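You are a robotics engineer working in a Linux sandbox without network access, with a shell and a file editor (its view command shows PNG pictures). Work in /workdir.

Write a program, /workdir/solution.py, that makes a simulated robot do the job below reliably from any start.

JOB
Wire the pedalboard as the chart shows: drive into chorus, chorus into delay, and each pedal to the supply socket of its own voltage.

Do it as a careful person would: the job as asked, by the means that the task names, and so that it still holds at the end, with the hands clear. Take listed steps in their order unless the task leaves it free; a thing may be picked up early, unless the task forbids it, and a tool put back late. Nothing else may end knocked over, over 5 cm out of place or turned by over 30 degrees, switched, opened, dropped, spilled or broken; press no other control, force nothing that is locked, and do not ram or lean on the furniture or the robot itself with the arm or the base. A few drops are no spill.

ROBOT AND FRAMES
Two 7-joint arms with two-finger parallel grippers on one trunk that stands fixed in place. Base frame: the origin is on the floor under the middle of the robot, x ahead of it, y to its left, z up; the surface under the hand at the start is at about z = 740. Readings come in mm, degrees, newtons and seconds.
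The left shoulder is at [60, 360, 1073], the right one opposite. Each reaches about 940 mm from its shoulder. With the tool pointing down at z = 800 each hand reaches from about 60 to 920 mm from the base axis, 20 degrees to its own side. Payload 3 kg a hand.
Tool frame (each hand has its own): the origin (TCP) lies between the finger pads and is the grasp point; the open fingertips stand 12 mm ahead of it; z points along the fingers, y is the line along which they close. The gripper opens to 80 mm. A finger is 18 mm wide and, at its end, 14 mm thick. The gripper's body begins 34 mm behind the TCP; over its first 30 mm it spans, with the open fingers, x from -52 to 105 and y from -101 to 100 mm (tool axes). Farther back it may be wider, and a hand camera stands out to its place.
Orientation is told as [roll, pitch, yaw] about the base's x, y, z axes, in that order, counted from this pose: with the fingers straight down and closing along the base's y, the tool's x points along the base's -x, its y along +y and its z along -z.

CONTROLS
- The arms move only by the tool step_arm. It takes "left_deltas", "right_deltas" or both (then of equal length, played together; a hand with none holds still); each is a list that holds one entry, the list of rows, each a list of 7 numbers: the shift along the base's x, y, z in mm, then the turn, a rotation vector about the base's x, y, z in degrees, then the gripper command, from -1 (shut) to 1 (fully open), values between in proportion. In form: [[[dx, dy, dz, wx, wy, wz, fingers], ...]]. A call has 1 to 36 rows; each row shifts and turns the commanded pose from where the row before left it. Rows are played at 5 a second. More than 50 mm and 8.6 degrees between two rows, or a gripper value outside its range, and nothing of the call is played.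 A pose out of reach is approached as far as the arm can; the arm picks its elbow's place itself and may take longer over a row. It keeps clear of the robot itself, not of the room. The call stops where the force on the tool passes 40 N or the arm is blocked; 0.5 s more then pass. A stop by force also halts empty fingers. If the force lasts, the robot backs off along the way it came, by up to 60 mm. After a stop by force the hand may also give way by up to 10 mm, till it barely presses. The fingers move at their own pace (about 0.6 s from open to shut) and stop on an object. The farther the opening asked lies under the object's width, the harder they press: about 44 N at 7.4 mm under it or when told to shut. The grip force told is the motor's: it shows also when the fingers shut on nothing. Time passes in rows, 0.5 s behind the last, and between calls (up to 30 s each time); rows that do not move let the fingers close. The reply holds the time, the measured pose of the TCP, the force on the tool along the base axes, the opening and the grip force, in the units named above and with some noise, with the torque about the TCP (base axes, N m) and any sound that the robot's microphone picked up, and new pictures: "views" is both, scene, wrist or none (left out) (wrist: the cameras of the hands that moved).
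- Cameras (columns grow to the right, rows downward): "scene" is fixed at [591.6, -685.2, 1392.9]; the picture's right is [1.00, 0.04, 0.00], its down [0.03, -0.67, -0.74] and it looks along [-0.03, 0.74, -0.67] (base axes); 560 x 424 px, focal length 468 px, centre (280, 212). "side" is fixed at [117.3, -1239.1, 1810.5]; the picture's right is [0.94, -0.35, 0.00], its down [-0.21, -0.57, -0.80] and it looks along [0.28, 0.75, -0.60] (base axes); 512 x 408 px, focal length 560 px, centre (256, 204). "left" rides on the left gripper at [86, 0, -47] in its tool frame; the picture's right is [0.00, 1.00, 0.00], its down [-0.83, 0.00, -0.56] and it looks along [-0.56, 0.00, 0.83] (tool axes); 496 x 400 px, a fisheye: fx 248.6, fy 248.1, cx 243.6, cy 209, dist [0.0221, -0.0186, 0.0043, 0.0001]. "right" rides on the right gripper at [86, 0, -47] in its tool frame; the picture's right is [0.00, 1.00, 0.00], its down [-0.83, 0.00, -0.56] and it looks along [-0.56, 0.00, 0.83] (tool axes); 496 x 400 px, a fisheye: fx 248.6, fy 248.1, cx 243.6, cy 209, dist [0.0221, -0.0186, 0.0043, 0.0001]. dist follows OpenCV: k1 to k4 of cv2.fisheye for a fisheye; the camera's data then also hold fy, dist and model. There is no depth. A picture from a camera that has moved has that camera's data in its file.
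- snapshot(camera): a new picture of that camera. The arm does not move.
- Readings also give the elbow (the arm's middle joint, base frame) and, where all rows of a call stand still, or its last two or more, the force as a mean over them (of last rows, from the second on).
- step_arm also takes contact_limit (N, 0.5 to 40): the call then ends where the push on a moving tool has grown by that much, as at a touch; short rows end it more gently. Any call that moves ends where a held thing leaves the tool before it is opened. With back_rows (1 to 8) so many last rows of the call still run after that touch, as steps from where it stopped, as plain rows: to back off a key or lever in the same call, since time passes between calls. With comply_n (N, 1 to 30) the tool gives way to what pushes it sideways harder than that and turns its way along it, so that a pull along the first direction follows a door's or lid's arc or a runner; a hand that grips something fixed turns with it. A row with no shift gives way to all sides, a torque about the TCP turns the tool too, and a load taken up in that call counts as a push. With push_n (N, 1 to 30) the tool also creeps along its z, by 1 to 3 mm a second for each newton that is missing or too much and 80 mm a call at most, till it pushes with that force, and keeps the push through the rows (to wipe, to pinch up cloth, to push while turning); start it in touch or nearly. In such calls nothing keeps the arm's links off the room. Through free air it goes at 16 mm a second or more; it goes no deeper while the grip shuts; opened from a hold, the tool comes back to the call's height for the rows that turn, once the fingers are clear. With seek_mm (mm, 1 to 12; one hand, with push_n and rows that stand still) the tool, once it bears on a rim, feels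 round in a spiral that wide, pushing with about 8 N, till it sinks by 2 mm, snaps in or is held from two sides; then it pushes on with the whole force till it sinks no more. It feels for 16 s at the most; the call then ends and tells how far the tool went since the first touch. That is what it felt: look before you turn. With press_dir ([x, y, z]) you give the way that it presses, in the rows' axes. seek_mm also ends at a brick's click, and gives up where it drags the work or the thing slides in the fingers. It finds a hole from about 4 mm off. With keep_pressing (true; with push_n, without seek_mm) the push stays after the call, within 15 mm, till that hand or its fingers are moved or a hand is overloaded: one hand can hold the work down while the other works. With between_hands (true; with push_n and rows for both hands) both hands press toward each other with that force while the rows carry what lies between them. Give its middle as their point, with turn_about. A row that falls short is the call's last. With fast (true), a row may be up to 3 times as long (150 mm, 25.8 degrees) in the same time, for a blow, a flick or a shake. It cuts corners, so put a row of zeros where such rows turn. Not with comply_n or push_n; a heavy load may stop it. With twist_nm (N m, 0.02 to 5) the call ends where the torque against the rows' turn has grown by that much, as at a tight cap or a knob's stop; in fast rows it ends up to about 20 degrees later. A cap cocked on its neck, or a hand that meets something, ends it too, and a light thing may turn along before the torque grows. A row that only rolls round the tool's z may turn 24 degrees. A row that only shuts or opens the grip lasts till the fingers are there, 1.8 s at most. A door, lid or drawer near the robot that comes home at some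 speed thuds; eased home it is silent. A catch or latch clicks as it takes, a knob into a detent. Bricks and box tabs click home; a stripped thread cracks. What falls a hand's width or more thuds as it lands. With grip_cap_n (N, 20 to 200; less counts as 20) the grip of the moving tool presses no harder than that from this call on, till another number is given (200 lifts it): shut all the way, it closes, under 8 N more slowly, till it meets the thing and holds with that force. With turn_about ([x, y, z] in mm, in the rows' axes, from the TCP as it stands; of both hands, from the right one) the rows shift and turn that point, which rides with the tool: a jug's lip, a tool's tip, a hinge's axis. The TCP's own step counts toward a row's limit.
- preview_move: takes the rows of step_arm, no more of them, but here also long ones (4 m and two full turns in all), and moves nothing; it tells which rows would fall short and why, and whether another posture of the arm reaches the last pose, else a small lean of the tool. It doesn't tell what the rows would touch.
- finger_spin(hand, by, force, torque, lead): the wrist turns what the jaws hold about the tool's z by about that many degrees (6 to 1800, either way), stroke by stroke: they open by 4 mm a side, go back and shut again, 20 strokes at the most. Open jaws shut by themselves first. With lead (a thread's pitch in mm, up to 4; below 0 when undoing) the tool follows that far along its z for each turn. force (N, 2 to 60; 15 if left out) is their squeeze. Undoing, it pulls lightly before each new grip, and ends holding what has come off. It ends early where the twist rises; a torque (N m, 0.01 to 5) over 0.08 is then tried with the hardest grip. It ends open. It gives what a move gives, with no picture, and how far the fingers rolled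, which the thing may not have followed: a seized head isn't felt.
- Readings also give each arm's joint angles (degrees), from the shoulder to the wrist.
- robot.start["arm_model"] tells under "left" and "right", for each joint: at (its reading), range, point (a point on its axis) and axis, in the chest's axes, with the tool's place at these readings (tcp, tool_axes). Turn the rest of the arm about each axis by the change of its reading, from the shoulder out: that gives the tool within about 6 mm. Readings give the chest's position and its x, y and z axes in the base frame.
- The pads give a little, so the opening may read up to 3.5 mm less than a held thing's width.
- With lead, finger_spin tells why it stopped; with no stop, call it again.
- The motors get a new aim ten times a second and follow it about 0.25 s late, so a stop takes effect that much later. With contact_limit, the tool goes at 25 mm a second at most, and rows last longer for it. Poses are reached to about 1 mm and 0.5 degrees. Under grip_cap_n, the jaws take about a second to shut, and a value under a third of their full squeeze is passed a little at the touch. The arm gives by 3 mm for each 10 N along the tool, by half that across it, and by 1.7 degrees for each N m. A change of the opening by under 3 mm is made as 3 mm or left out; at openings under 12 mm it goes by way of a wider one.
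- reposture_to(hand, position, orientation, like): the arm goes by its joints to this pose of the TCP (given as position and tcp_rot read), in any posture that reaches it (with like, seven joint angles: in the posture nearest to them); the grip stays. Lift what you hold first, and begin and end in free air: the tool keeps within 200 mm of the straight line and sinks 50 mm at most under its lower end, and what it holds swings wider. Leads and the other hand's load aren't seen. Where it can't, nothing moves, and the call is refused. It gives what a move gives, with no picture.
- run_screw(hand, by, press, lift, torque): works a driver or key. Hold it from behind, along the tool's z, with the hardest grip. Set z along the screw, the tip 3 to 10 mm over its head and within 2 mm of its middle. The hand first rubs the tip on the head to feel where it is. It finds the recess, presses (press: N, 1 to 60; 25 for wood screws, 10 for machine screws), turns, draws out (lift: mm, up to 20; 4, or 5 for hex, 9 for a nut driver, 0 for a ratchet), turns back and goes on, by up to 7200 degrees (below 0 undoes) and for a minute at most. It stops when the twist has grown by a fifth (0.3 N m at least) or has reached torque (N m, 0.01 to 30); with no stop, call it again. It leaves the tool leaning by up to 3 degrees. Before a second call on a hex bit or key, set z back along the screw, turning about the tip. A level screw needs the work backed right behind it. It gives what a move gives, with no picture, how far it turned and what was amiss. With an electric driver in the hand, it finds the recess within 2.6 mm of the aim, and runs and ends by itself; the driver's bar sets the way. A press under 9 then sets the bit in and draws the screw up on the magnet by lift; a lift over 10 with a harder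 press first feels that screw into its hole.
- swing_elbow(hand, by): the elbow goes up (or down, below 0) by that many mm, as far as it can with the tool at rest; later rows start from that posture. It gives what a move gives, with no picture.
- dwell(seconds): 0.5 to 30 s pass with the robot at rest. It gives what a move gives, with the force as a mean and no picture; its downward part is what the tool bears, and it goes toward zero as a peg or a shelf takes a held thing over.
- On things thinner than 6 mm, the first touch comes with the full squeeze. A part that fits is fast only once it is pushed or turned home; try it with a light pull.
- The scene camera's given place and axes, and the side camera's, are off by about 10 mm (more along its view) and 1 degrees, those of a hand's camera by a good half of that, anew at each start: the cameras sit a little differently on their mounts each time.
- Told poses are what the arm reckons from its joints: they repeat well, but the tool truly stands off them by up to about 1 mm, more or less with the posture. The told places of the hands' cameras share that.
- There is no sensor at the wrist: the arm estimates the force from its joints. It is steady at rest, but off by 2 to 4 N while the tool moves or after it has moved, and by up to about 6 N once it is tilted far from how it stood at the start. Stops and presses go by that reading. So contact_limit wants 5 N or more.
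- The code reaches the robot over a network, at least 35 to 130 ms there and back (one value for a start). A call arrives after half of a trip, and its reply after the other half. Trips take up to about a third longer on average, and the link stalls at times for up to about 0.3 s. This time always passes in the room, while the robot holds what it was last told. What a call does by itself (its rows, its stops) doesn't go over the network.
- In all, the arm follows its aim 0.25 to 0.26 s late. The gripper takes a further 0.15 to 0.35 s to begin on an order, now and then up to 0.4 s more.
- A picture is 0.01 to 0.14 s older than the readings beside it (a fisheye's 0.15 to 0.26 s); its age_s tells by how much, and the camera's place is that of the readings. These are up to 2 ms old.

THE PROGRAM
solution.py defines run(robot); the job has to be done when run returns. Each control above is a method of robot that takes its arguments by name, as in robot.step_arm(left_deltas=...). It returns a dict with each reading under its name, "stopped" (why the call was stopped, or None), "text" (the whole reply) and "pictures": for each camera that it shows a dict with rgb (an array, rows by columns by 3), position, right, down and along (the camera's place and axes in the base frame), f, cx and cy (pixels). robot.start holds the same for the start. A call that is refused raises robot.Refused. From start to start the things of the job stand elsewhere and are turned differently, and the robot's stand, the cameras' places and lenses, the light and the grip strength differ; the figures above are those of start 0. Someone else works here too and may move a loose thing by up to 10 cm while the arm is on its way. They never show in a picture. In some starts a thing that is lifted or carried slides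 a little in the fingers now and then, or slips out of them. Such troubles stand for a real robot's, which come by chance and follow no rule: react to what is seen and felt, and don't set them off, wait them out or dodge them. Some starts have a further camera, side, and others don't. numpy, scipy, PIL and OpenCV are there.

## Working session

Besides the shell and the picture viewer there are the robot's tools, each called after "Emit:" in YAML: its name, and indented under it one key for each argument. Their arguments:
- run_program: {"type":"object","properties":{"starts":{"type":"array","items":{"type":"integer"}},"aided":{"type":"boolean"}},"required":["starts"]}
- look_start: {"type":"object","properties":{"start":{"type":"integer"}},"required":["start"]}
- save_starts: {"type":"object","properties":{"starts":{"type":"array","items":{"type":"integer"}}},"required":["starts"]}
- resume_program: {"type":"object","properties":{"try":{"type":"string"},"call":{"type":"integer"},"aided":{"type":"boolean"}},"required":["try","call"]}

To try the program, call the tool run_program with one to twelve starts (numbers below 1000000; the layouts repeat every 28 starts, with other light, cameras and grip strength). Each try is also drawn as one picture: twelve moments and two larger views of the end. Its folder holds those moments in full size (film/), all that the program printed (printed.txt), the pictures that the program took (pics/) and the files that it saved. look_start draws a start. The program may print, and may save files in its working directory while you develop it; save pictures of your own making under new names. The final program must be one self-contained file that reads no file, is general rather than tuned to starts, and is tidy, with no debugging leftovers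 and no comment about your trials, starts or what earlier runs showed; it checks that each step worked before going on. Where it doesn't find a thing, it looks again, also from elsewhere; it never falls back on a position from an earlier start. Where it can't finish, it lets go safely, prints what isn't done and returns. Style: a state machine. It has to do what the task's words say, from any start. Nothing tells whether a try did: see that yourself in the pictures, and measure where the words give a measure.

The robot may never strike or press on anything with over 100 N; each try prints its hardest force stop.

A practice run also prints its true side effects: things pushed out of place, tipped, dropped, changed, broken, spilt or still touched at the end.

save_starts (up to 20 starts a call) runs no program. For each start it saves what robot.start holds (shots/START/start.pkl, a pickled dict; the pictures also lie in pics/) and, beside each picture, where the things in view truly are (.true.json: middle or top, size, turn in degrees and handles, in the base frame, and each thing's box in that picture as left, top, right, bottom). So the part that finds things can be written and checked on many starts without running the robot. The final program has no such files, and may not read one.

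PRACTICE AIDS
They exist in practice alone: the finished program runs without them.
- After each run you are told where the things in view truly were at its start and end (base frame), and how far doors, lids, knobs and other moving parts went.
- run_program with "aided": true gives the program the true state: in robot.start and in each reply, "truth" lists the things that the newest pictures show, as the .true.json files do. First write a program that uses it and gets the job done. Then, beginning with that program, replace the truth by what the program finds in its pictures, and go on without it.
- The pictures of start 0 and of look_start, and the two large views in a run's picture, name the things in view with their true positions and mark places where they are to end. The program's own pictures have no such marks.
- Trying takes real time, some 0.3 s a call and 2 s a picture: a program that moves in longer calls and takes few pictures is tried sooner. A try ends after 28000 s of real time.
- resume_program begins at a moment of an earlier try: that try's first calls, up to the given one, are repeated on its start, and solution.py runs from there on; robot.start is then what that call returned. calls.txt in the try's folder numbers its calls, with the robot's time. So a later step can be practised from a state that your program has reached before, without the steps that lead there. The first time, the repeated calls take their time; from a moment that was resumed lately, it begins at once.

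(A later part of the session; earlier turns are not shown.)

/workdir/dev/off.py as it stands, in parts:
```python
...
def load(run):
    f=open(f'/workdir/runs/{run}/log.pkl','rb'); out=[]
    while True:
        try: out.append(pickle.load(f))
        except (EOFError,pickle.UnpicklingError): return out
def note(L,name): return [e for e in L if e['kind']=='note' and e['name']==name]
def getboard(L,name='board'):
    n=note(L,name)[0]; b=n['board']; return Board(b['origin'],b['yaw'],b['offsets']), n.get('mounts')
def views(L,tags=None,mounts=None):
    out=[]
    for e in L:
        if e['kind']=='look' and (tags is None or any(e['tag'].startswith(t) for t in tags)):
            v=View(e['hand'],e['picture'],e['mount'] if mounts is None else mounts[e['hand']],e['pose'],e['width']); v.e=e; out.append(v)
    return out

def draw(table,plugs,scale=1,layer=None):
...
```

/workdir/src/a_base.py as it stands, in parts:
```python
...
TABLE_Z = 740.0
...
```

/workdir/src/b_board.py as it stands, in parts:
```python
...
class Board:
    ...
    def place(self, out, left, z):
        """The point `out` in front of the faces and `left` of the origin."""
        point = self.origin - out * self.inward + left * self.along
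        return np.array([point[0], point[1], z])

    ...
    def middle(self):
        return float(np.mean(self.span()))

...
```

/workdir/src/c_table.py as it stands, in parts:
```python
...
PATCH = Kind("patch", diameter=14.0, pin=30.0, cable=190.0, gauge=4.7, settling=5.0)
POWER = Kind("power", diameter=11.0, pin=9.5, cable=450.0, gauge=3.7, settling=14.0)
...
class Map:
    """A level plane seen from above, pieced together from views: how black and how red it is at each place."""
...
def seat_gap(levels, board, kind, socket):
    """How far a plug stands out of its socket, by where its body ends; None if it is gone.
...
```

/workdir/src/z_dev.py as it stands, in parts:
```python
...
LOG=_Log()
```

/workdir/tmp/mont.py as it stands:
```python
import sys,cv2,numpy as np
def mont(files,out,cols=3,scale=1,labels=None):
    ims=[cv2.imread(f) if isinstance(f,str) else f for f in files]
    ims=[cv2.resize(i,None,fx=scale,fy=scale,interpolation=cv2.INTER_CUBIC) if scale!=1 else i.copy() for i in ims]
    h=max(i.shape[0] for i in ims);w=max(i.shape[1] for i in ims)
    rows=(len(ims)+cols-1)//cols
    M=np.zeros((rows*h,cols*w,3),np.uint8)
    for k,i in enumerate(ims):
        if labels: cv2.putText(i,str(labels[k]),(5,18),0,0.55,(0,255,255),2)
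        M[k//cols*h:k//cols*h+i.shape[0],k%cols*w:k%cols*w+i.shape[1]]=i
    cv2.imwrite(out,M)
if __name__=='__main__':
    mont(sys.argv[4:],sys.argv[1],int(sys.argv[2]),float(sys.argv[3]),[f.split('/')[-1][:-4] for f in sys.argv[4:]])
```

Emit:
run_program:
  starts: [35,32,52,39,28,29,34,40,41,43,45,46]
  aided: true

```text
start 35: the program ran to its end; ended at 961 s after 457 calls; force stops 0; side effects: none; picture: runs/021_start35/film.png
truly, at the start (base frame, mm): patch lead middle [660.0, 99.0, 743.0]; patch plug middle [650.0, 224.0, 747.0], turned -175.0 degrees; patch plug middle [673.0, -27.0, 747.0], turned 5.0 degrees; patch lead middle [646.0, -139.0, 743.0]; patch plug middle [625.0, -15.0, 747.0], turned -170.0 degrees; patch plug middle [669.0, -263.0, 747.0], turned 10.0 degrees; power lead middle [474.0, -41.0, 742.0]; power plug middle [462.0, 205.0, 745.0], turned -177.0 degrees; power plug middle [485.0, -286.0, 745.0], turned -177.0 degrees; power lead middle [565.0, 100.0, 743.0]; power plug middle [593.0, 344.0, 745.0], turned -5.0 degrees; power plug middle [540.0, -144.0, 745.0], turned 178.0 degrees; power lead middle [567.0, -42.0, 744.0]; power plug middle [586.0, 200.0, 745.0], turned 172.0 degrees; power plug middle [546.0, -284.0, 745.0], turned -8.0 degrees; switch ring middle [564.0, -456.0, 757.0], turned -90.0 degrees
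truly, at the end (base frame, mm): patch lead middle [602.0, 22.0, 769.0]; patch plug middle [677.0, 51.0, 776.0], turned 91.0 degrees; patch plug middle [677.0, -5.0, 776.0], turned 90.0 degrees; patch lead middle [603.0, 141.0, 764.0]; patch plug middle [677.0, 169.0, 776.0], turned 86.0 degrees; patch plug middle [677.0, 113.0, 776.0], turned 94.0 degrees; power lead middle [574.0, 31.0, 755.0]; power plug middle [667.0, -139.0, 776.0], turned 90.0 degrees; power plug middle [667.0, 200.0, 776.0], turned 93.0 degrees; power lead middle [436.0, -105.0, 751.0]; power plug middle [207.0, -38.0, 734.0], turned 130.0 degrees; power plug middle [667.0, -170.0, 776.0], turned -107.0 degrees; power lead middle [559.0, -52.0, 755.0]; power plug middle [666.0, 82.0, 776.0], turned 97.0 degrees; power plug middle [667.0, -201.0, 776.0], turned 83.0 degrees; thumb wheel middle [516.0, -456.0, 758.0], turned -90.0 degrees
GRIP: the fingers shut to 20.4 mm, which isn't the plug
GRIP: the fingers shut to 19.3 mm, which isn't the plug
GRIP: the fingers came down on something beside the plug
APPROACH: the plug isn't where it was seen
APPROACH: the plug isn't where it was seen
Not done: delay to supply.

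start 32: the program ran to its end; ended at 918 s after 495 calls; force stops 0; side effects: none; picture: runs/021_start32/film.png
truly, at the start (base frame, mm): patch lead middle [735.0, 203.0, 743.0]; patch plug middle [721.0, 329.0, 747.0], turned -173.0 degrees; patch plug middle [750.0, 78.0, 747.0], turned 7.0 degrees; patch lead middle [774.0, -223.0, 743.0]; patch plug middle [756.0, -98.0, 747.0], turned -169.0 degrees; patch plug middle [791.0, -348.0, 747.0], turned 8.0 degrees; power lead middle [595.0, 85.0, 742.0]; power plug middle [592.0, 330.0, 745.0], turned -179.0 degrees; power plug middle [598.0, -161.0, 745.0], turned -179.0 degrees; power lead middle [648.0, -66.0, 742.0]; power plug middle [656.0, 179.0, 745.0], turned 178.0 degrees; power plug middle [640.0, -312.0, 745.0], turned 178.0 degrees; power lead middle [695.0, 39.0, 742.0]; power plug middle [651.0, 279.0, 745.0], turned -167.0 degrees; power plug middle [673.0, -194.0, 745.0], turned -25.0 degrees; thumb wheel middle [616.0, -456.0, 758.0], turned -90.0 degrees
truly, at the end (base frame, mm): patch lead middle [703.0, 140.0, 765.0]; patch plug middle [777.0, 169.0, 776.0], turned 91.0 degrees; patch plug middle [777.0, 113.0, 776.0], turned 88.0 degrees; patch lead middle [703.0, 23.0, 766.0]; patch plug middle [777.0, 51.0, 776.0], turned -91.0 degrees; patch plug middle [777.0, -5.0, 776.0], turned -89.0 degrees; power lead middle [671.0, 35.0, 753.0]; power plug middle [765.0, -138.0, 775.0], turned -15.0 degrees; power plug middle [767.0, 200.0, 776.0], turned -92.0 degrees; power lead middle [657.0, -50.0, 753.0]; power plug middle [765.0, 82.0, 776.0], turned -88.0 degrees; power plug middle [765.0, -200.0, 775.0], turned -152.0 degrees; power lead middle [642.0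, -92.0, 754.0]; power plug middle [767.0, -36.0, 776.0], turned -92.0 degrees; power plug middle [765.0, -170.0, 775.0], turned -131.0 degrees; thumb wheel middle [616.0, -456.0, 758.0], turned -90.0 degrees
APPROACH: the plug isn't where it was seen
APPROACH: the plug isn't where it was seen
APPROACH: the plug isn't where it was seen
APPROACH: the plug isn't where it was seen
APPROACH: the plug isn't where it was seen
APPROACH: the plug isn't where it was seen
Not done: drive to supply, chorus to supply, delay to supply.

start 52: the program ran to its end; ended at 947 s after 522 calls; force stops 0; side effects: none; picture: runs/021_start52/film.png
truly, at the start (base frame, mm): patch lead middle [656.0, 145.0, 745.0]; patch plug middle [642.0, 270.0, 747.0], turned 3.0 degrees; patch plug middle [660.0, 19.0, 747.0], turned -178.0 degrees; patch lead middle [626.0, -111.0, 743.0]; patch plug middle [609.0, 14.0, 747.0], turned -172.0 degrees; patch plug middle [645.0, -236.0, 747.0], turned 8.0 degrees; power lead middle [471.0, -37.0, 742.0]; power plug middle [481.0, 209.0, 745.0], turned 177.0 degrees; power plug middle [460.0, -282.0, 745.0], turned 177.0 degrees; power lead middle [665.0, -93.0, 742.0]; power plug middle [613.0, 147.0, 745.0], turned -160.0 degrees; power plug middle [678.0, -337.0, 745.0], turned -179.0 degrees; power lead middle [663.0, 123.0, 745.0]; power plug middle [675.0, 362.0, 746.0], turned 3.0 degrees; power plug middle [554.0, -67.0, 746.0], turned 134.0 degrees; switch ring middle [564.0, -456.0, 757.0], turned -90.0 degrees
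truly, at the end (base frame, mm): patch lead middle [606.0, 22.0, 761.0]; patch plug middle [677.0, -5.0, 776.0], turned -90.0 degrees; patch plug middle [677.0, 51.0, 776.0], turned -90.0 degrees; patch lead middle [603.0, 141.0, 764.0]; patch plug middle [677.0, 113.0, 776.0], turned 89.0 degrees; patch plug middle [677.0, 169.0, 776.0], turned 88.0 degrees; power lead middle [554.0, -54.0, 755.0]; power plug middle [665.0, -200.0, 776.0], turned -93.0 degrees; power plug middle [665.0, 81.0, 776.0], turned 92.0 degrees; power lead middle [541.0, -97.0, 756.0]; power plug middle [665.0, -170.0, 776.0], turned 88.0 degrees; power plug middle [667.0, -36.0, 776.0], turned 89.0 degrees; power lead middle [573.0, 34.0, 754.0]; power plug middle [667.0, -139.0, 776.0], turned 88.0 degrees; power plug middle [667.0, 200.0, 776.0], turned -89.0 degrees; thumb wheel middle [516.0, -456.0, 758.0], turned -90.0 degrees
APPROACH: the plug lies too near the board for this grasp
APPROACH: the plug lies too near the board for this grasp
APPROACH: the plug isn't where it was seen
APPROACH: the plug isn't where it was seen
APPROACH: the plug isn't where it was seen
APPROACH: the plug isn't where it was seen
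APPROACH: the plug isn't where it was seen
APPROACH: the plug isn't where it was seen
APPROACH: the plug isn't where it was seen
Not done: drive to supply, chorus to supply, delay to supply.

start 39: the program ran to its end; ended at 872 s after 502 calls; force stops 0; side effects: none; picture: runs/021_start39/film.png
truly, at the start (base frame, mm): patch lead middle [635.0, 225.0, 743.0]; patch plug middle [622.0, 350.0, 747.0], turned -174.0 degrees; patch plug middle [650.0, 99.0, 747.0], turned 6.0 degrees; patch lead middle [614.0, -189.0, 743.0]; patch plug middle [625.0, -64.0, 747.0], turned 176.0 degrees; patch plug middle [606.0, -315.0, 747.0], turned -4.0 degrees; power lead middle [501.0, 75.0, 742.0]; power plug middle [553.0, 316.0, 745.0], turned 168.0 degrees; power plug middle [450.0, -165.0, 745.0], turned 168.0 degrees; power lead middle [660.0, -24.0, 742.0]; power plug middle [670.0, 222.0, 745.0], turned 178.0 degrees; power plug middle [649.0, -269.0, 745.0], turned 178.0 degrees; power lead middle [544.0, -7.0, 742.0]; power plug middle [575.0, 236.0, 745.0], turned 172.0 degrees; power plug middle [512.0, -251.0, 745.0], turned 172.0 degrees; thumb wheel middle [516.0, -456.0, 758.0], turned -90.0 degrees
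truly, at the end (base frame, mm): patch lead middle [603.0, 141.0, 765.0]; patch plug middle [677.0, 169.0, 776.0], turned 92.0 degrees; patch plug middle [677.0, 113.0, 776.0], turned 88.0 degrees; patch lead middle [604.0, 23.0, 761.0]; patch plug middle [677.0, -5.0, 776.0], turned 92.0 degrees; patch plug middle [677.0, 51.0, 776.0], turned 94.0 degrees; power lead middle [573.0, 34.0, 755.0]; power plug middle [667.0, 200.0, 776.0], turned -106.0 degrees; power plug middle [667.0, -139.0, 776.0], turned -87.0 degrees; power lead middle [541.0, -96.0, 754.0]; power plug middle [667.0, -36.0, 776.0], turned -94.0 degrees; power plug middle [665.0, -170.0, 775.0], turned -112.0 degrees; power lead middle [558.0, -56.0, 754.0]; power plug middle [665.0, 81.0, 776.0], turned -88.0 degrees; power plug middle [665.0, -200.0, 776.0], turned -106.0 degrees; thumb wheel middle [516.0, -456.0, 758.0], turned -90.0 degrees
APPROACH: the plug isn't where it was seen
APPROACH: the plug isn't where it was seen
APPROACH: the plug isn't where it was seen
APPROACH: the plug isn't where it was seen
APPROACH: the plug isn't where it was seen
APPROACH: the plug isn't where it was seen
APPROACH: the plug isn't where it was seen
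APPROACH: the plug isn't where it was seen
Not done: drive to supply, chorus to supply, delay to supply.

start 28: the program ran to its end; ended at 850 s after 520 calls; force stops 1, the hardest at 44 N; side effects: none; picture: runs/021_start28/film.png
truly, at the start (base frame, mm): patch lead middle [677.0, 201.0, 743.0]; patch plug middle [685.0, 327.0, 747.0], turned 177.0 degrees; patch plug middle [671.0, 75.0, 747.0], turned -3.0 degrees; patch lead middle [616.0, -186.0, 743.0]; patch plug middle [638.0, -62.0, 747.0], turned 170.0 degrees; patch plug middle [595.0, -310.0, 747.0], turned -10.0 degrees; power lead middle [492.0, -85.0, 742.0]; power plug middle [452.0, 157.0, 745.0], turned -171.0 degrees; power plug middle [532.0, -328.0, 745.0], turned -171.0 degrees; power lead middle [594.0, 129.0, 742.0]; power plug middle [621.0, 373.0, 745.0], turned 174.0 degrees; power plug middle [568.0, -116.0, 745.0], turned 174.0 degrees; power lead middle [650.0, 29.0, 742.0]; power plug middle [651.0, 275.0, 745.0], turned 180.0 degrees; power plug middle [649.0, -217.0, 745.0], turned 180.0 degrees; switch ring middle [564.0, -456.0, 757.0], turned -90.0 degrees
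truly, at the end (base frame, mm): patch lead middle [603.0, 27.0, 765.0]; patch plug middle [677.0, -5.0, 776.0], turned -91.0 degrees; patch plug middle [677.0, 51.0, 776.0], turned 85.0 degrees; patch lead middle [659.0, 196.0, 813.0]; patch plug middle [763.0, 212.0, 807.0], turned 79.0 degrees; patch plug middle [676.0, 169.0, 776.0], turned -90.0 degrees; power lead middle [575.0, 36.0, 753.0]; power plug middle [666.0, 200.0, 775.0], turned -81.0 degrees; power plug middle [667.0, -139.0, 776.0], turned 87.0 degrees; power lead middle [559.0, -61.0, 753.0]; power plug middle [667.0, 82.0, 776.0], turned 91.0 degrees; power plug middle [667.0, -201.0, 776.0], turned -75.0 degrees; power lead middle [541.0, -96.0, 756.0]; power plug middle [667.0, -170.0, 776.0], turned 93.0 degrees; power plug middle [667.0, -36.0, 777.0], turned 87.0 degrees; thumb wheel middle [516.0, -456.0, 758.0], turned -90.0 degrees
CARRY: stopped in row 10 (left hand): the force on the tool passed its limit at 44 N (the readings are from after the stop); the commanded pose is now the measured one
SURVEY: no patch lead is to be had
SURVEY: no patch lead is to be had
SURVEY: no patch lead is to be had
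SURVEY: no patch lead is to be had
SURVEY: no patch lead is to be had
SURVEY: no patch lead is to be had
SURVEY: no patch lead is to be had
SURVEY: no patch lead is to be had
SURVEY: no patch lead is to be had
Not done: drive to chorus, drive to supply, chorus to supply, delay to supply.

start 29: the program ran to its end; ended at 861 s after 484 calls; force stops 9, the hardest at 52 N; side effects: pb patch0 is still touched; picture: runs/021_start29/film.png
truly, at the start (base frame, mm): patch lead middle [668.0, 263.0, 743.0]; patch plug middle [680.0, 388.0, 747.0], turned 175.0 degrees; patch plug middle [658.0, 137.0, 747.0], turned -5.0 degrees; patch lead middle [698.0, -105.0, 743.0]; patch plug middle [721.0, 19.0, 747.0], turned 170.0 degrees; patch plug middle [678.0, -230.0, 747.0], turned -10.0 degrees; power lead middle [524.0, 14.0, 742.0]; power plug middle [505.0, 259.0, 745.0], turned -176.0 degrees; power plug middle [542.0, -231.0, 745.0], turned -176.0 degrees; power lead middle [605.0, 110.0, 742.0]; power plug middle [603.0, 356.0, 745.0], turned -180.0 degrees; power plug middle [606.0, -136.0, 745.0], turned -180.0 degrees; power lead middle [640.0, 126.0, 742.0]; power plug middle [641.0, 372.0, 745.0], turned 180.0 degrees; power plug middle [638.0, -119.0, 745.0], turned 180.0 degrees; thumb wheel middle [566.0, -406.0, 758.0], turned -90.0 degrees
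truly, at the end (base frame, mm): patch lead middle [667.0, 196.0, 815.0]; patch plug middle [724.0, 219.0, 777.0], turned 109.0 degrees; patch plug middle [725.0, 164.0, 777.0], turned 71.0 degrees; patch lead middle [653.0, 79.0, 766.0]; patch plug middle [727.0, 101.0, 776.0], turned 89.0 degrees; patch plug middle [727.0, 45.0, 776.0], turned 90.0 degrees; power lead middle [558.0, 102.0, 751.0]; power plug middle [715.0, 14.0, 776.0], turned -84.0 degrees; power plug middle [638.0, 191.0, 751.0], turned -84.0 degrees; power lead middle [608.0, -13.0, 752.0]; power plug middle [717.0, 132.0, 776.0], turned -89.0 degrees; power plug middle [715.0, -150.0, 775.0], turned -102.0 degrees; power lead middle [630.0, 68.0, 753.0]; power plug middle [716.0, 249.0, 776.0], turned 89.0 degrees; power plug middle [714.0, -88.0, 776.0], turned -97.0 degrees; thumb wheel middle [566.0, -406.0, 758.0], turned -90.0 degrees
APPROACH: the plug isn't where it was seen
APPROACH: the plug isn't where it was seen
APPROACH: the plug isn't where it was seen
APPROACH: the plug isn't where it was seen
APPROACH: the plug isn't where it was seen
APPROACH: the plug isn't where it was seen
APPROACH: the plug isn't where it was seen
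APPROACH: the plug isn't where it was seen
APPROACH: the plug isn't where it was seen
APPROACH: the plug isn't where it was seen
CARRY: stopped in row 20 (left hand): the held thing left the tool; the commanded pose is now the measured one
CARRY: stopped in row 6 (left hand): the force on the tool passed its limit at 49 N (the readings are from after the stop); the commanded pose is now the measured one
SURVEY: stopped in row 3 (left hand): the force on the tool passed its limit at 47 N (the readings are from after the stop); the commanded pose is now the measured one
SURVEY: stopped in row 2 (left hand): the force on the tool passed its limit at 46 N (the readings are from after the stop); the commanded pose is now the measured one
SURVEY: stopped in row 2 (left hand): the force on the tool passed its limit at 47 N (the readings are from after the stop); the commanded pose is now the measured one
SURVEY: stopped in row 2 (left hand): the force on the tool passed its limit at 47 N (the readings are from after the stop); the commanded pose is now the measured one
Not done: drive to supply, chorus to supply, delay to supply.

start 34: the program ran to its end; ended at 930 s after 519 calls; force stops 0; side effects: none; picture: runs/021_start34/film.png
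truly, at the start (base frame, mm): patch lead middle [658.0, 248.0, 743.0]; patch plug middle [695.0, 368.0, 747.0], turned 163.0 degrees; patch plug middle [622.0, 127.0, 747.0], turned -17.0 degrees; patch lead middle [643.0, -137.0, 743.0]; patch plug middle [636.0, -11.0, 747.0], turned -176.0 degrees; patch plug middle [653.0, -263.0, 747.0], turned 4.0 degrees; power lead middle [517.0, 152.0, 745.0]; power plug middle [591.0, 385.0, 745.0], turned 164.0 degrees; power plug middle [494.0, -89.0, 745.0], turned 5.0 degrees; power lead middle [499.0, 3.0, 742.0]; power plug middle [494.0, 249.0, 745.0], turned -178.0 degrees; power plug middle [507.0, -242.0, 745.0], turned 1.0 degrees; power lead middle [548.0, 106.0, 743.0]; power plug middle [521.0, 348.0, 745.0], turned -179.0 degrees; power plug middle [593.0, -135.0, 745.0], turned 8.0 degrees; switch ring middle [564.0, -456.0, 757.0], turned -90.0 degrees
truly, at the end (base frame, mm): patch lead middle [603.0, 138.0, 765.0]; patch plug middle [677.0, 169.0, 776.0], turned 90.0 degrees; patch plug middle [677.0, 113.0, 776.0], turned -87.0 degrees; patch lead middle [603.0, 28.0, 766.0]; patch plug middle [677.0, 51.0, 776.0], turned 90.0 degrees; patch plug middle [677.0, -5.0, 776.0], turned 88.0 degrees; power lead middle [559.0, 28.0, 748.0]; power plug middle [666.0, 199.0, 776.0], turned -83.0 degrees; power plug middle [634.0, -145.0, 746.0], turned -104.0 degrees; power lead middle [542.0, -95.0, 756.0]; power plug middle [667.0, -36.0, 776.0], turned -95.0 degrees; power plug middle [667.0, -170.0, 776.0], turned -67.0 degrees; power lead middle [557.0, -50.0, 754.0]; power plug middle [665.0, 81.0, 776.0], turned -91.0 degrees; power plug middle [665.0, -200.0, 776.0], turned -95.0 degrees;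 thumb wheel middle [516.0, -456.0, 758.0], turned -90.0 degrees
APPROACH: the plug isn't where it was seen
APPROACH: the plug isn't where it was seen
APPROACH: the plug isn't where it was seen
APPROACH: the plug isn't where it was seen
APPROACH: the plug isn't where it was seen
APPROACH: the plug isn't where it was seen
APPROACH: the plug isn't where it was seen
APPROACH: the plug isn't where it was seen
APPROACH: the plug isn't where it was seen
APPROACH: the plug isn't where it was seen
Not done: drive to supply, chorus to supply, delay to supply.

start 40: the program ran to its end; ended at 920 s after 524 calls; force stops 0; side effects: none; picture: runs/021_start40/film.png
truly, at the start (base frame, mm): patch lead middle [685.0, 218.0, 743.0]; patch plug middle [711.0, 341.0, 747.0], turned 168.0 degrees; patch plug middle [660.0, 94.0, 747.0], turned -12.0 degrees; patch lead middle [670.0, -271.0, 743.0]; patch plug middle [659.0, -146.0, 747.0], turned -174.0 degrees; patch plug middle [683.0, -396.0, 747.0], turned 6.0 degrees; power lead middle [471.0, -45.0, 742.0]; power plug middle [517.0, 197.0, 745.0], turned 169.0 degrees; power plug middle [425.0, -286.0, 745.0], turned 169.0 degrees; power lead middle [555.0, -164.0, 742.0]; power plug middle [539.0, 82.0, 745.0], turned -176.0 degrees; power plug middle [572.0, -409.0, 745.0], turned -177.0 degrees; power lead middle [583.0, -11.0, 742.0]; power plug middle [570.0, 234.0, 745.0], turned -177.0 degrees; power plug middle [596.0, -256.0, 745.0], turned -177.0 degrees; thumb wheel middle [516.0, -506.0, 758.0], turned -90.0 degrees
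truly, at the end (base frame, mm): patch lead middle [604.0, 90.0, 763.0]; patch plug middle [677.0, 119.0, 776.0], turned 91.0 degrees; patch plug middle [677.0, 63.0, 776.0], turned 87.0 degrees; patch lead middle [606.0, -22.0, 759.0]; patch plug middle [677.0, 1.0, 776.0], turned 84.0 degrees; patch plug middle [677.0, -55.0, 776.0], turned 89.0 degrees; power lead middle [319.0, -145.0, 722.0]; power plug middle [510.0, -245.0, 746.0], turned -162.0 degrees; power plug middle [212.0, -99.0, 579.0], turned 76.0 degrees; power lead middle [572.0, -15.0, 753.0]; power plug middle [667.0, 150.0, 776.0], turned -89.0 degrees; power plug middle [666.0, -189.0, 775.0], turned -102.0 degrees; power lead middle [548.0, -120.0, 756.0]; power plug middle [665.0, -219.0, 776.0], turned 87.0 degrees; power plug middle [666.0, -85.0, 776.0], turned 88.0 degrees; thumb wheel middle [516.0, -506.0, 758.0], turned -90.0 degrees
APPROACH: the plug isn't where it was seen
APPROACH: the plug isn't where it was seen
APPROACH: the plug isn't where it was seen
APPROACH: the plug isn't where it was seen
APPROACH: the plug isn't where it was seen
APPROACH: the plug isn't where it was seen
APPROACH: the plug isn't where it was seen
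CARRY: stopped in row 18 (right hand): the held thing left the tool; the commanded pose is now the measured one
APPROACH: the plug isn't where it was seen
APPROACH: the plug isn't where it was seen
APPROACH: the plug isn't where it was seen
INSERT: the power plug didn't go home
Not done: drive to supply, chorus to supply, delay to supply.

start 41: the program ran to its end; ended at 976 s after 497 calls; force stops 1, the hardest at 40 N; side effects: none; picture: runs/021_start41/film.png
truly, at the start (base frame, mm): patch lead middle [690.0, 232.0, 743.0]; patch plug middle [711.0, 356.0, 747.0], turned 171.0 degrees; patch plug middle [671.0, 107.0, 747.0], turned -9.0 degrees; patch lead middle [737.0, -191.0, 743.0]; patch plug middle [698.0, -72.0, 747.0], turned -165.0 degrees; patch plug middle [793.0, -304.0, 747.0], turned 29.0 degrees; power lead middle [540.0, 9.0, 742.0]; power plug middle [545.0, 255.0, 745.0], turned 179.0 degrees; power plug middle [537.0, -237.0, 745.0], turned -1.0 degrees; power lead middle [574.0, 140.0, 743.0]; power plug middle [615.0, 382.0, 745.0], turned -9.0 degrees; power plug middle [520.0, -99.0, 746.0], turned 175.0 degrees; power lead middle [667.0, -51.0, 742.0]; power plug middle [707.0, 191.0, 745.0], turned 170.0 degrees; power plug middle [626.0, -294.0, 745.0], turned 170.0 degrees; switch ring middle [614.0, -406.0, 757.0], turned -90.0 degrees
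truly, at the end (base frame, mm): patch lead middle [653.0, 192.0, 765.0]; patch plug middle [727.0, 219.0, 776.0], turned 87.0 degrees; patch plug middle [727.0, 163.0, 776.0], turned 89.0 degrees; patch lead middle [653.0, 74.0, 765.0]; patch plug middle [727.0, 45.0, 776.0], turned 88.0 degrees; patch plug middle [727.0, 101.0, 776.0], turned 88.0 degrees; power lead middle [596.0, -24.0, 760.0]; power plug middle [717.0, 14.0, 776.0], turned -90.0 degrees; power plug middle [716.0, -120.0, 776.0], turned -90.0 degrees; power lead middle [539.0, 75.0, 746.0]; power plug middle [595.0, 281.0, 745.0], turned -66.0 degrees; power plug middle [440.0, -136.0, 747.0], turned 161.0 degrees; power lead middle [614.0, -67.0, 752.0]; power plug middle [724.0, -93.0, 745.0], turned -167.0 degrees; power plug middle [715.0, -151.0, 776.0], turned -69.0 degrees; thumb wheel middle [566.0, -406.0, 758.0], turned -90.0 degrees
CARRY: stopped in row 19 (right hand): the held thing left the tool; the commanded pose is now the measured one
INSERT: the power plug didn't go home
APPROACH: the plug isn't where it was seen
APPROACH: the plug isn't where it was seen
APPROACH: the plug isn't where it was seen
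APPROACH: the plug isn't where it was seen
APPROACH: the plug isn't where it was seen
APPROACH: the plug isn't where it was seen
APPROACH: the plug isn't where it was seen
CARRY: stopped in row 19 (left hand): the held thing left the tool; the commanded pose is now the measured one
CARRY: stopped in row 16 (left hand): the held thing left the tool; the commanded pose is now the measured one
INSERT: the power plug didn't go home
Not done: drive to supply, chorus to supply, delay to supply.

start 43: the program ran to its end; ended at 763 s after 398 calls; force stops 0; side effects: none; picture: runs/021_start43/film.png
truly, at the start (base frame, mm): patch lead middle [765.0, 277.0, 745.0]; patch plug middle [757.0, 403.0, 747.0], turned 3.0 degrees; patch plug middle [768.0, 151.0, 747.0], turned -178.0 degrees; patch lead middle [745.0, -170.0, 743.0]; patch plug middle [720.0, -47.0, 747.0], turned -168.0 degrees; patch plug middle [772.0, -293.0, 747.0], turned 12.0 degrees; power lead middle [574.0, -29.0, 744.0]; power plug middle [541.0, 211.0, 745.0], turned -2.0 degrees; power plug middle [641.0, -265.0, 745.0], turned -165.0 degrees; power lead middle [623.0, 63.0, 742.0]; power plug middle [636.0, 307.0, 745.0], turned 177.0 degrees; power plug middle [591.0, -178.0, 745.0], turned 164.0 degrees; power lead middle [742.0, 167.0, 742.0]; power plug middle [805.0, 403.0, 745.0], turned 175.0 degrees; power plug middle [677.0, -70.0, 745.0], turned -15.0 degrees; thumb wheel middle [616.0, -406.0, 758.0], turned -90.0 degrees
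truly, at the end (base frame, mm): patch lead middle [703.0, 191.0, 765.0]; patch plug middle [777.0, 219.0, 776.0], turned -90.0 degrees; patch plug middle [777.0, 163.0, 776.0], turned -90.0 degrees; patch lead middle [703.0, 74.0, 764.0]; patch plug middle [777.0, 45.0, 776.0], turned 90.0 degrees; patch plug middle [777.0, 101.0, 776.0], turned 89.0 degrees; power lead middle [674.0, 81.0, 753.0]; power plug middle [767.0, 250.0, 776.0], turned -90.0 degrees; power plug middle [766.0, -88.0, 775.0], turned -107.0 degrees; power lead middle [659.0, -2.0, 753.0]; power plug middle [767.0, -151.0, 776.0], turned 90.0 degrees; power plug middle [767.0, 132.0, 776.0], turned -87.0 degrees; power lead middle [645.0, -44.0, 767.0]; power plug middle [767.0, 14.0, 776.0], turned 95.0 degrees; power plug middle [767.0, -120.0, 776.0], turned 90.0 degrees; thumb wheel middle [616.0, -406.0, 758.0], turned -90.0 degrees
CHECK_SOCKETS: the arm fell short
CHECK_SOCKETS: the arm fell short
CHECK_SOCKETS: the arm fell short
CHECK_SOCKETS: the arm fell short
CHECK_SOCKETS: the arm fell short
CHECK_SOCKETS: the arm fell short
CHECK_SOCKETS: the arm fell short
CHECK_SOCKETS: the arm fell short
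CHECK_SOCKETS: the arm fell short
APPROACH: the plug isn't where it was seen
APPROACH: the plug isn't where it was seen
APPROACH: the plug isn't where it was seen
APPROACH: the plug isn't where it was seen
APPROACH: the plug isn't where it was seen
APPROACH: the plug isn't where it was seen
Not done: drive to supply, chorus to supply, delay to supply.

start 45: the program ran to its end; ended at 908 s after 490 calls; force stops 0; side effects: none; picture: runs/021_start45/film.png
truly, at the start (base frame, mm): patch lead middle [688.0, 224.0, 743.0]; patch plug middle [707.0, 348.0, 747.0], turned 171.0 degrees; patch plug middle [671.0, 99.0, 747.0], turned -8.0 degrees; patch lead middle [690.0, -125.0, 743.0]; patch plug middle [695.0, 1.0, 747.0], turned 178.0 degrees; patch plug middle [686.0, -251.0, 747.0], turned -2.0 degrees; power lead middle [531.0, 10.0, 742.0]; power plug middle [511.0, 255.0, 745.0], turned -175.0 degrees; power plug middle [552.0, -235.0, 745.0], turned -175.0 degrees; power lead middle [632.0, 143.0, 742.0]; power plug middle [667.0, 386.0, 745.0], turned 172.0 degrees; power plug middle [597.0, -101.0, 745.0], turned 1.0 degrees; power lead middle [663.0, 22.0, 743.0]; power plug middle [703.0, 264.0, 746.0], turned -70.0 degrees; power plug middle [653.0, -223.0, 745.0], turned -179.0 degrees; switch ring middle [614.0, -406.0, 757.0], turned -90.0 degrees
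truly, at the end (base frame, mm): patch lead middle [653.0, 72.0, 765.0]; patch plug middle [727.0, 101.0, 776.0], turned 92.0 degrees; patch plug middle [727.0, 45.0, 776.0], turned 88.0 degrees; patch lead middle [653.0, 192.0, 765.0]; patch plug middle [727.0, 219.0, 776.0], turned 90.0 degrees; patch plug middle [727.0, 163.0, 776.0], turned 87.0 degrees; power lead middle [606.0, 1.0, 755.0]; power plug middle [715.0, 132.0, 776.0], turned 64.0 degrees; power plug middle [716.0, -150.0, 776.0], turned -91.0 degrees; power lead middle [594.0, 83.0, 748.0]; power plug middle [651.0, -100.0, 746.0], turned 66.0 degrees; power plug middle [716.0, 249.0, 776.0], turned -92.0 degrees; power lead middle [592.0, -40.0, 756.0]; power plug middle [717.0, 14.0, 776.0], turned -92.0 degrees; power plug middle [717.0, -120.0, 776.0], turned -82.0 degrees; thumb wheel middle [566.0, -406.0, 758.0], turned -90.0 degrees
APPROACH: the plug isn't where it was seen
APPROACH: the plug isn't where it was seen
APPROACH: the plug isn't where it was seen
APPROACH: the plug isn't where it was seen
APPROACH: the plug isn't where it was seen
APPROACH: the plug isn't where it was seen
APPROACH: the plug isn't where it was seen
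GRIP: the fingers shut to 4.7 mm, which isn't the plug
APPROACH: the plug isn't where it was seen
APPROACH: the plug isn't where it was seen
Not done: drive to supply, chorus to supply, delay to supply.

start 46: the program ran to its end; ended at 902 s after 509 calls; force stops 0; side effects: none; picture: runs/021_start46/film.png
truly, at the start (base frame, mm): patch lead middle [690.0, 353.0, 743.0]; patch plug middle [686.0, 478.0, 747.0], turned -172.0 degrees; patch plug middle [672.0, 228.0, 747.0], turned -12.0 degrees; patch lead middle [723.0, -94.0, 743.0]; patch plug middle [690.0, 27.0, 747.0], turned -165.0 degrees; patch plug middle [760.0, -215.0, 747.0], turned 18.0 degrees; power lead middle [570.0, 134.0, 743.0]; power plug middle [570.0, 374.0, 745.0], turned -12.0 degrees; power plug middle [570.0, -106.0, 745.0], turned 167.0 degrees; power lead middle [560.0, 61.0, 742.0]; power plug middle [588.0, 304.0, 745.0], turned 178.0 degrees; power plug middle [536.0, -183.0, 745.0], turned -6.0 degrees; power lead middle [713.0, 190.0, 748.0]; power plug middle [726.0, 432.0, 746.0], turned 179.0 degrees; power plug middle [788.0, -5.0, 768.0], turned 72.0 degrees; thumb wheel middle [566.0, -356.0, 758.0], turned -90.0 degrees
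truly, at the end (base frame, mm): patch lead middle [653.0, 241.0, 765.0]; patch plug middle [727.0, 269.0, 776.0], turned 91.0 degrees; patch plug middle [727.0, 213.0, 776.0], turned 88.0 degrees; patch lead middle [653.0, 124.0, 765.0]; patch plug middle [727.0, 95.0, 776.0], turned 91.0 degrees; patch plug middle [727.0, 151.0, 776.0], turned 94.0 degrees; power lead middle [622.0, 133.0, 754.0]; power plug middle [717.0, 300.0, 776.0], turned -78.0 degrees; power plug middle [717.0, -38.0, 776.0], turned -91.0 degrees; power lead middle [606.0, 49.0, 755.0]; power plug middle [715.0, -100.0, 776.0], turned 86.0 degrees; power plug middle [715.0, 182.0, 776.0], turned 65.0 degrees; power lead middle [591.0, -1.0, 757.0]; power plug middle [716.0, -69.0, 776.0], turned 104.0 degrees; power plug middle [717.0, 64.0, 776.0], turned 89.0 degrees; thumb wheel middle [566.0, -356.0, 758.0], turned -90.0 degrees
APPROACH: the plug isn't where it was seen
APPROACH: the plug isn't where it was seen
APPROACH: the plug isn't where it was seen
APPROACH: the plug isn't where it was seen
APPROACH: the plug isn't where it was seen
APPROACH: the plug isn't where it was seen
Not done: drive to supply, chorus to supply, delay to supply.
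```

```bash
cd /workdir && for s in 32 52 39 28 29 34 40 41 43 45 46; do echo "== $s $(grep -m1 gaps runs/021_start$s/log.txt) | $(awk '/gaps/{exit} /TROUBLE|unplug|HEARD/{n++} END{print n+0}' runs/021_start$s/log.txt)"; done; cat > tmp/g.py <<'E'
exec(open('dev/off.py').read())
ims=[];lab=[]
for run in sys.argv[1:]:
    L=load(run); b,_=getboard(L); V=views(L,['check'])[:4]
    corners = np.array([b.place(out, b.middle() + left, 0)[:2] for out in (-10, 90) for left in (-260, 260)])
    T=[Map(V[k:k+2], b, (), corners.min(axis=0), corners.max(axis=0), 0.5, b.origin[2] - TABLE_Z) for k in (0,2)]
    for t in T: ims+=[draw(t,[])[:,60:-60],draw(t,[],layer=t.black+.5*t.red)[:,60:-60]]; lab+=[run,'']
    for k,s,g in note(L,'gaps')[0]['gaps']:
        g=seat_gap(T,b,PATCH if k=='patch' else POWER,s); print(g,'%.2f'%LOG.step[0],LOG.step[1],end=' | ')
    print()
mont(ims,'tmp/o.png',2,labels=lab)
E
python3 tmp/g.py 021_start39 021_start46
```

```text
== 32 290  603 1180 gaps gaps=(0.0 1.0 0.5 0.0 None None None None None None) | 0
== 52 304  615 1171 gaps gaps=(-1.0 0.0 0.0 -0.5 None None None None None None) | 2
== 39 249  490  936 gaps gaps=(1.0 1.0 0.0 -0.5 None None None None None None) | 0
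== 28 321  626 1262 gaps gaps=(None 0.5 0.0 0.0 None None None None None None) | 0
== 29 265  526 1045 gaps gaps=(0.0 0.0 0.0 -0.5 None None None None None None) | 1
== 34 299  607 1154 gaps gaps=(-0.5 0.0 1.0 -1.0 None None None None None None) | 1
== 40 248  495  952 gaps gaps=(0.0 0.0 0.5 -0.5 None None None None None None) | 0
== 41 320  656 1290 gaps gaps=(-0.5 -1.0 0.5 0.0 None None None None None None) | 4
== 43 313  620 1204 gaps gaps=(0.0 0.0 1.0 0.5 None None None None None None) | 9
== 45 307  618 1155 gaps gaps=(0.0 1.0 0.5 0.5 None None None None None None) | 0
== 46 289  563 1132 gaps gaps=(0.5 1.0 1.0 0.5 None None None None None None) | 0
1.0 0.53 [1. 0.] | 1.0 0.62 [1. 0.] | 0.0 0.65 [0. 0.] | -0.5 0.65 [-0.5 -0.5] | None 0.32 [ 8.5 -1.5] | None 0.40 [ 0.  -0.5] | None 0.31 [8.  1.5] | None 0.42 [0.  0.5] | None 0.40 [-0.5  0. ] | None 0.33 [8.5 2. ] | 
0.5 0.53 [0.5 0. ] | 1.0 0.50 [ 1.  -0.5] | 1.0 0.61 [1. 0.] | 0.5 0.58 [ 0.5 -0.5] | None 0.31 [ 8.5 -2. ] | None 0.36 [8.5 2. ] | None 0.35 [8.  1.5] | None 0.39 [8. 2.] | None 0.35 [1.5 0. ] | None 0.35 [7.5 1.5] | 
```

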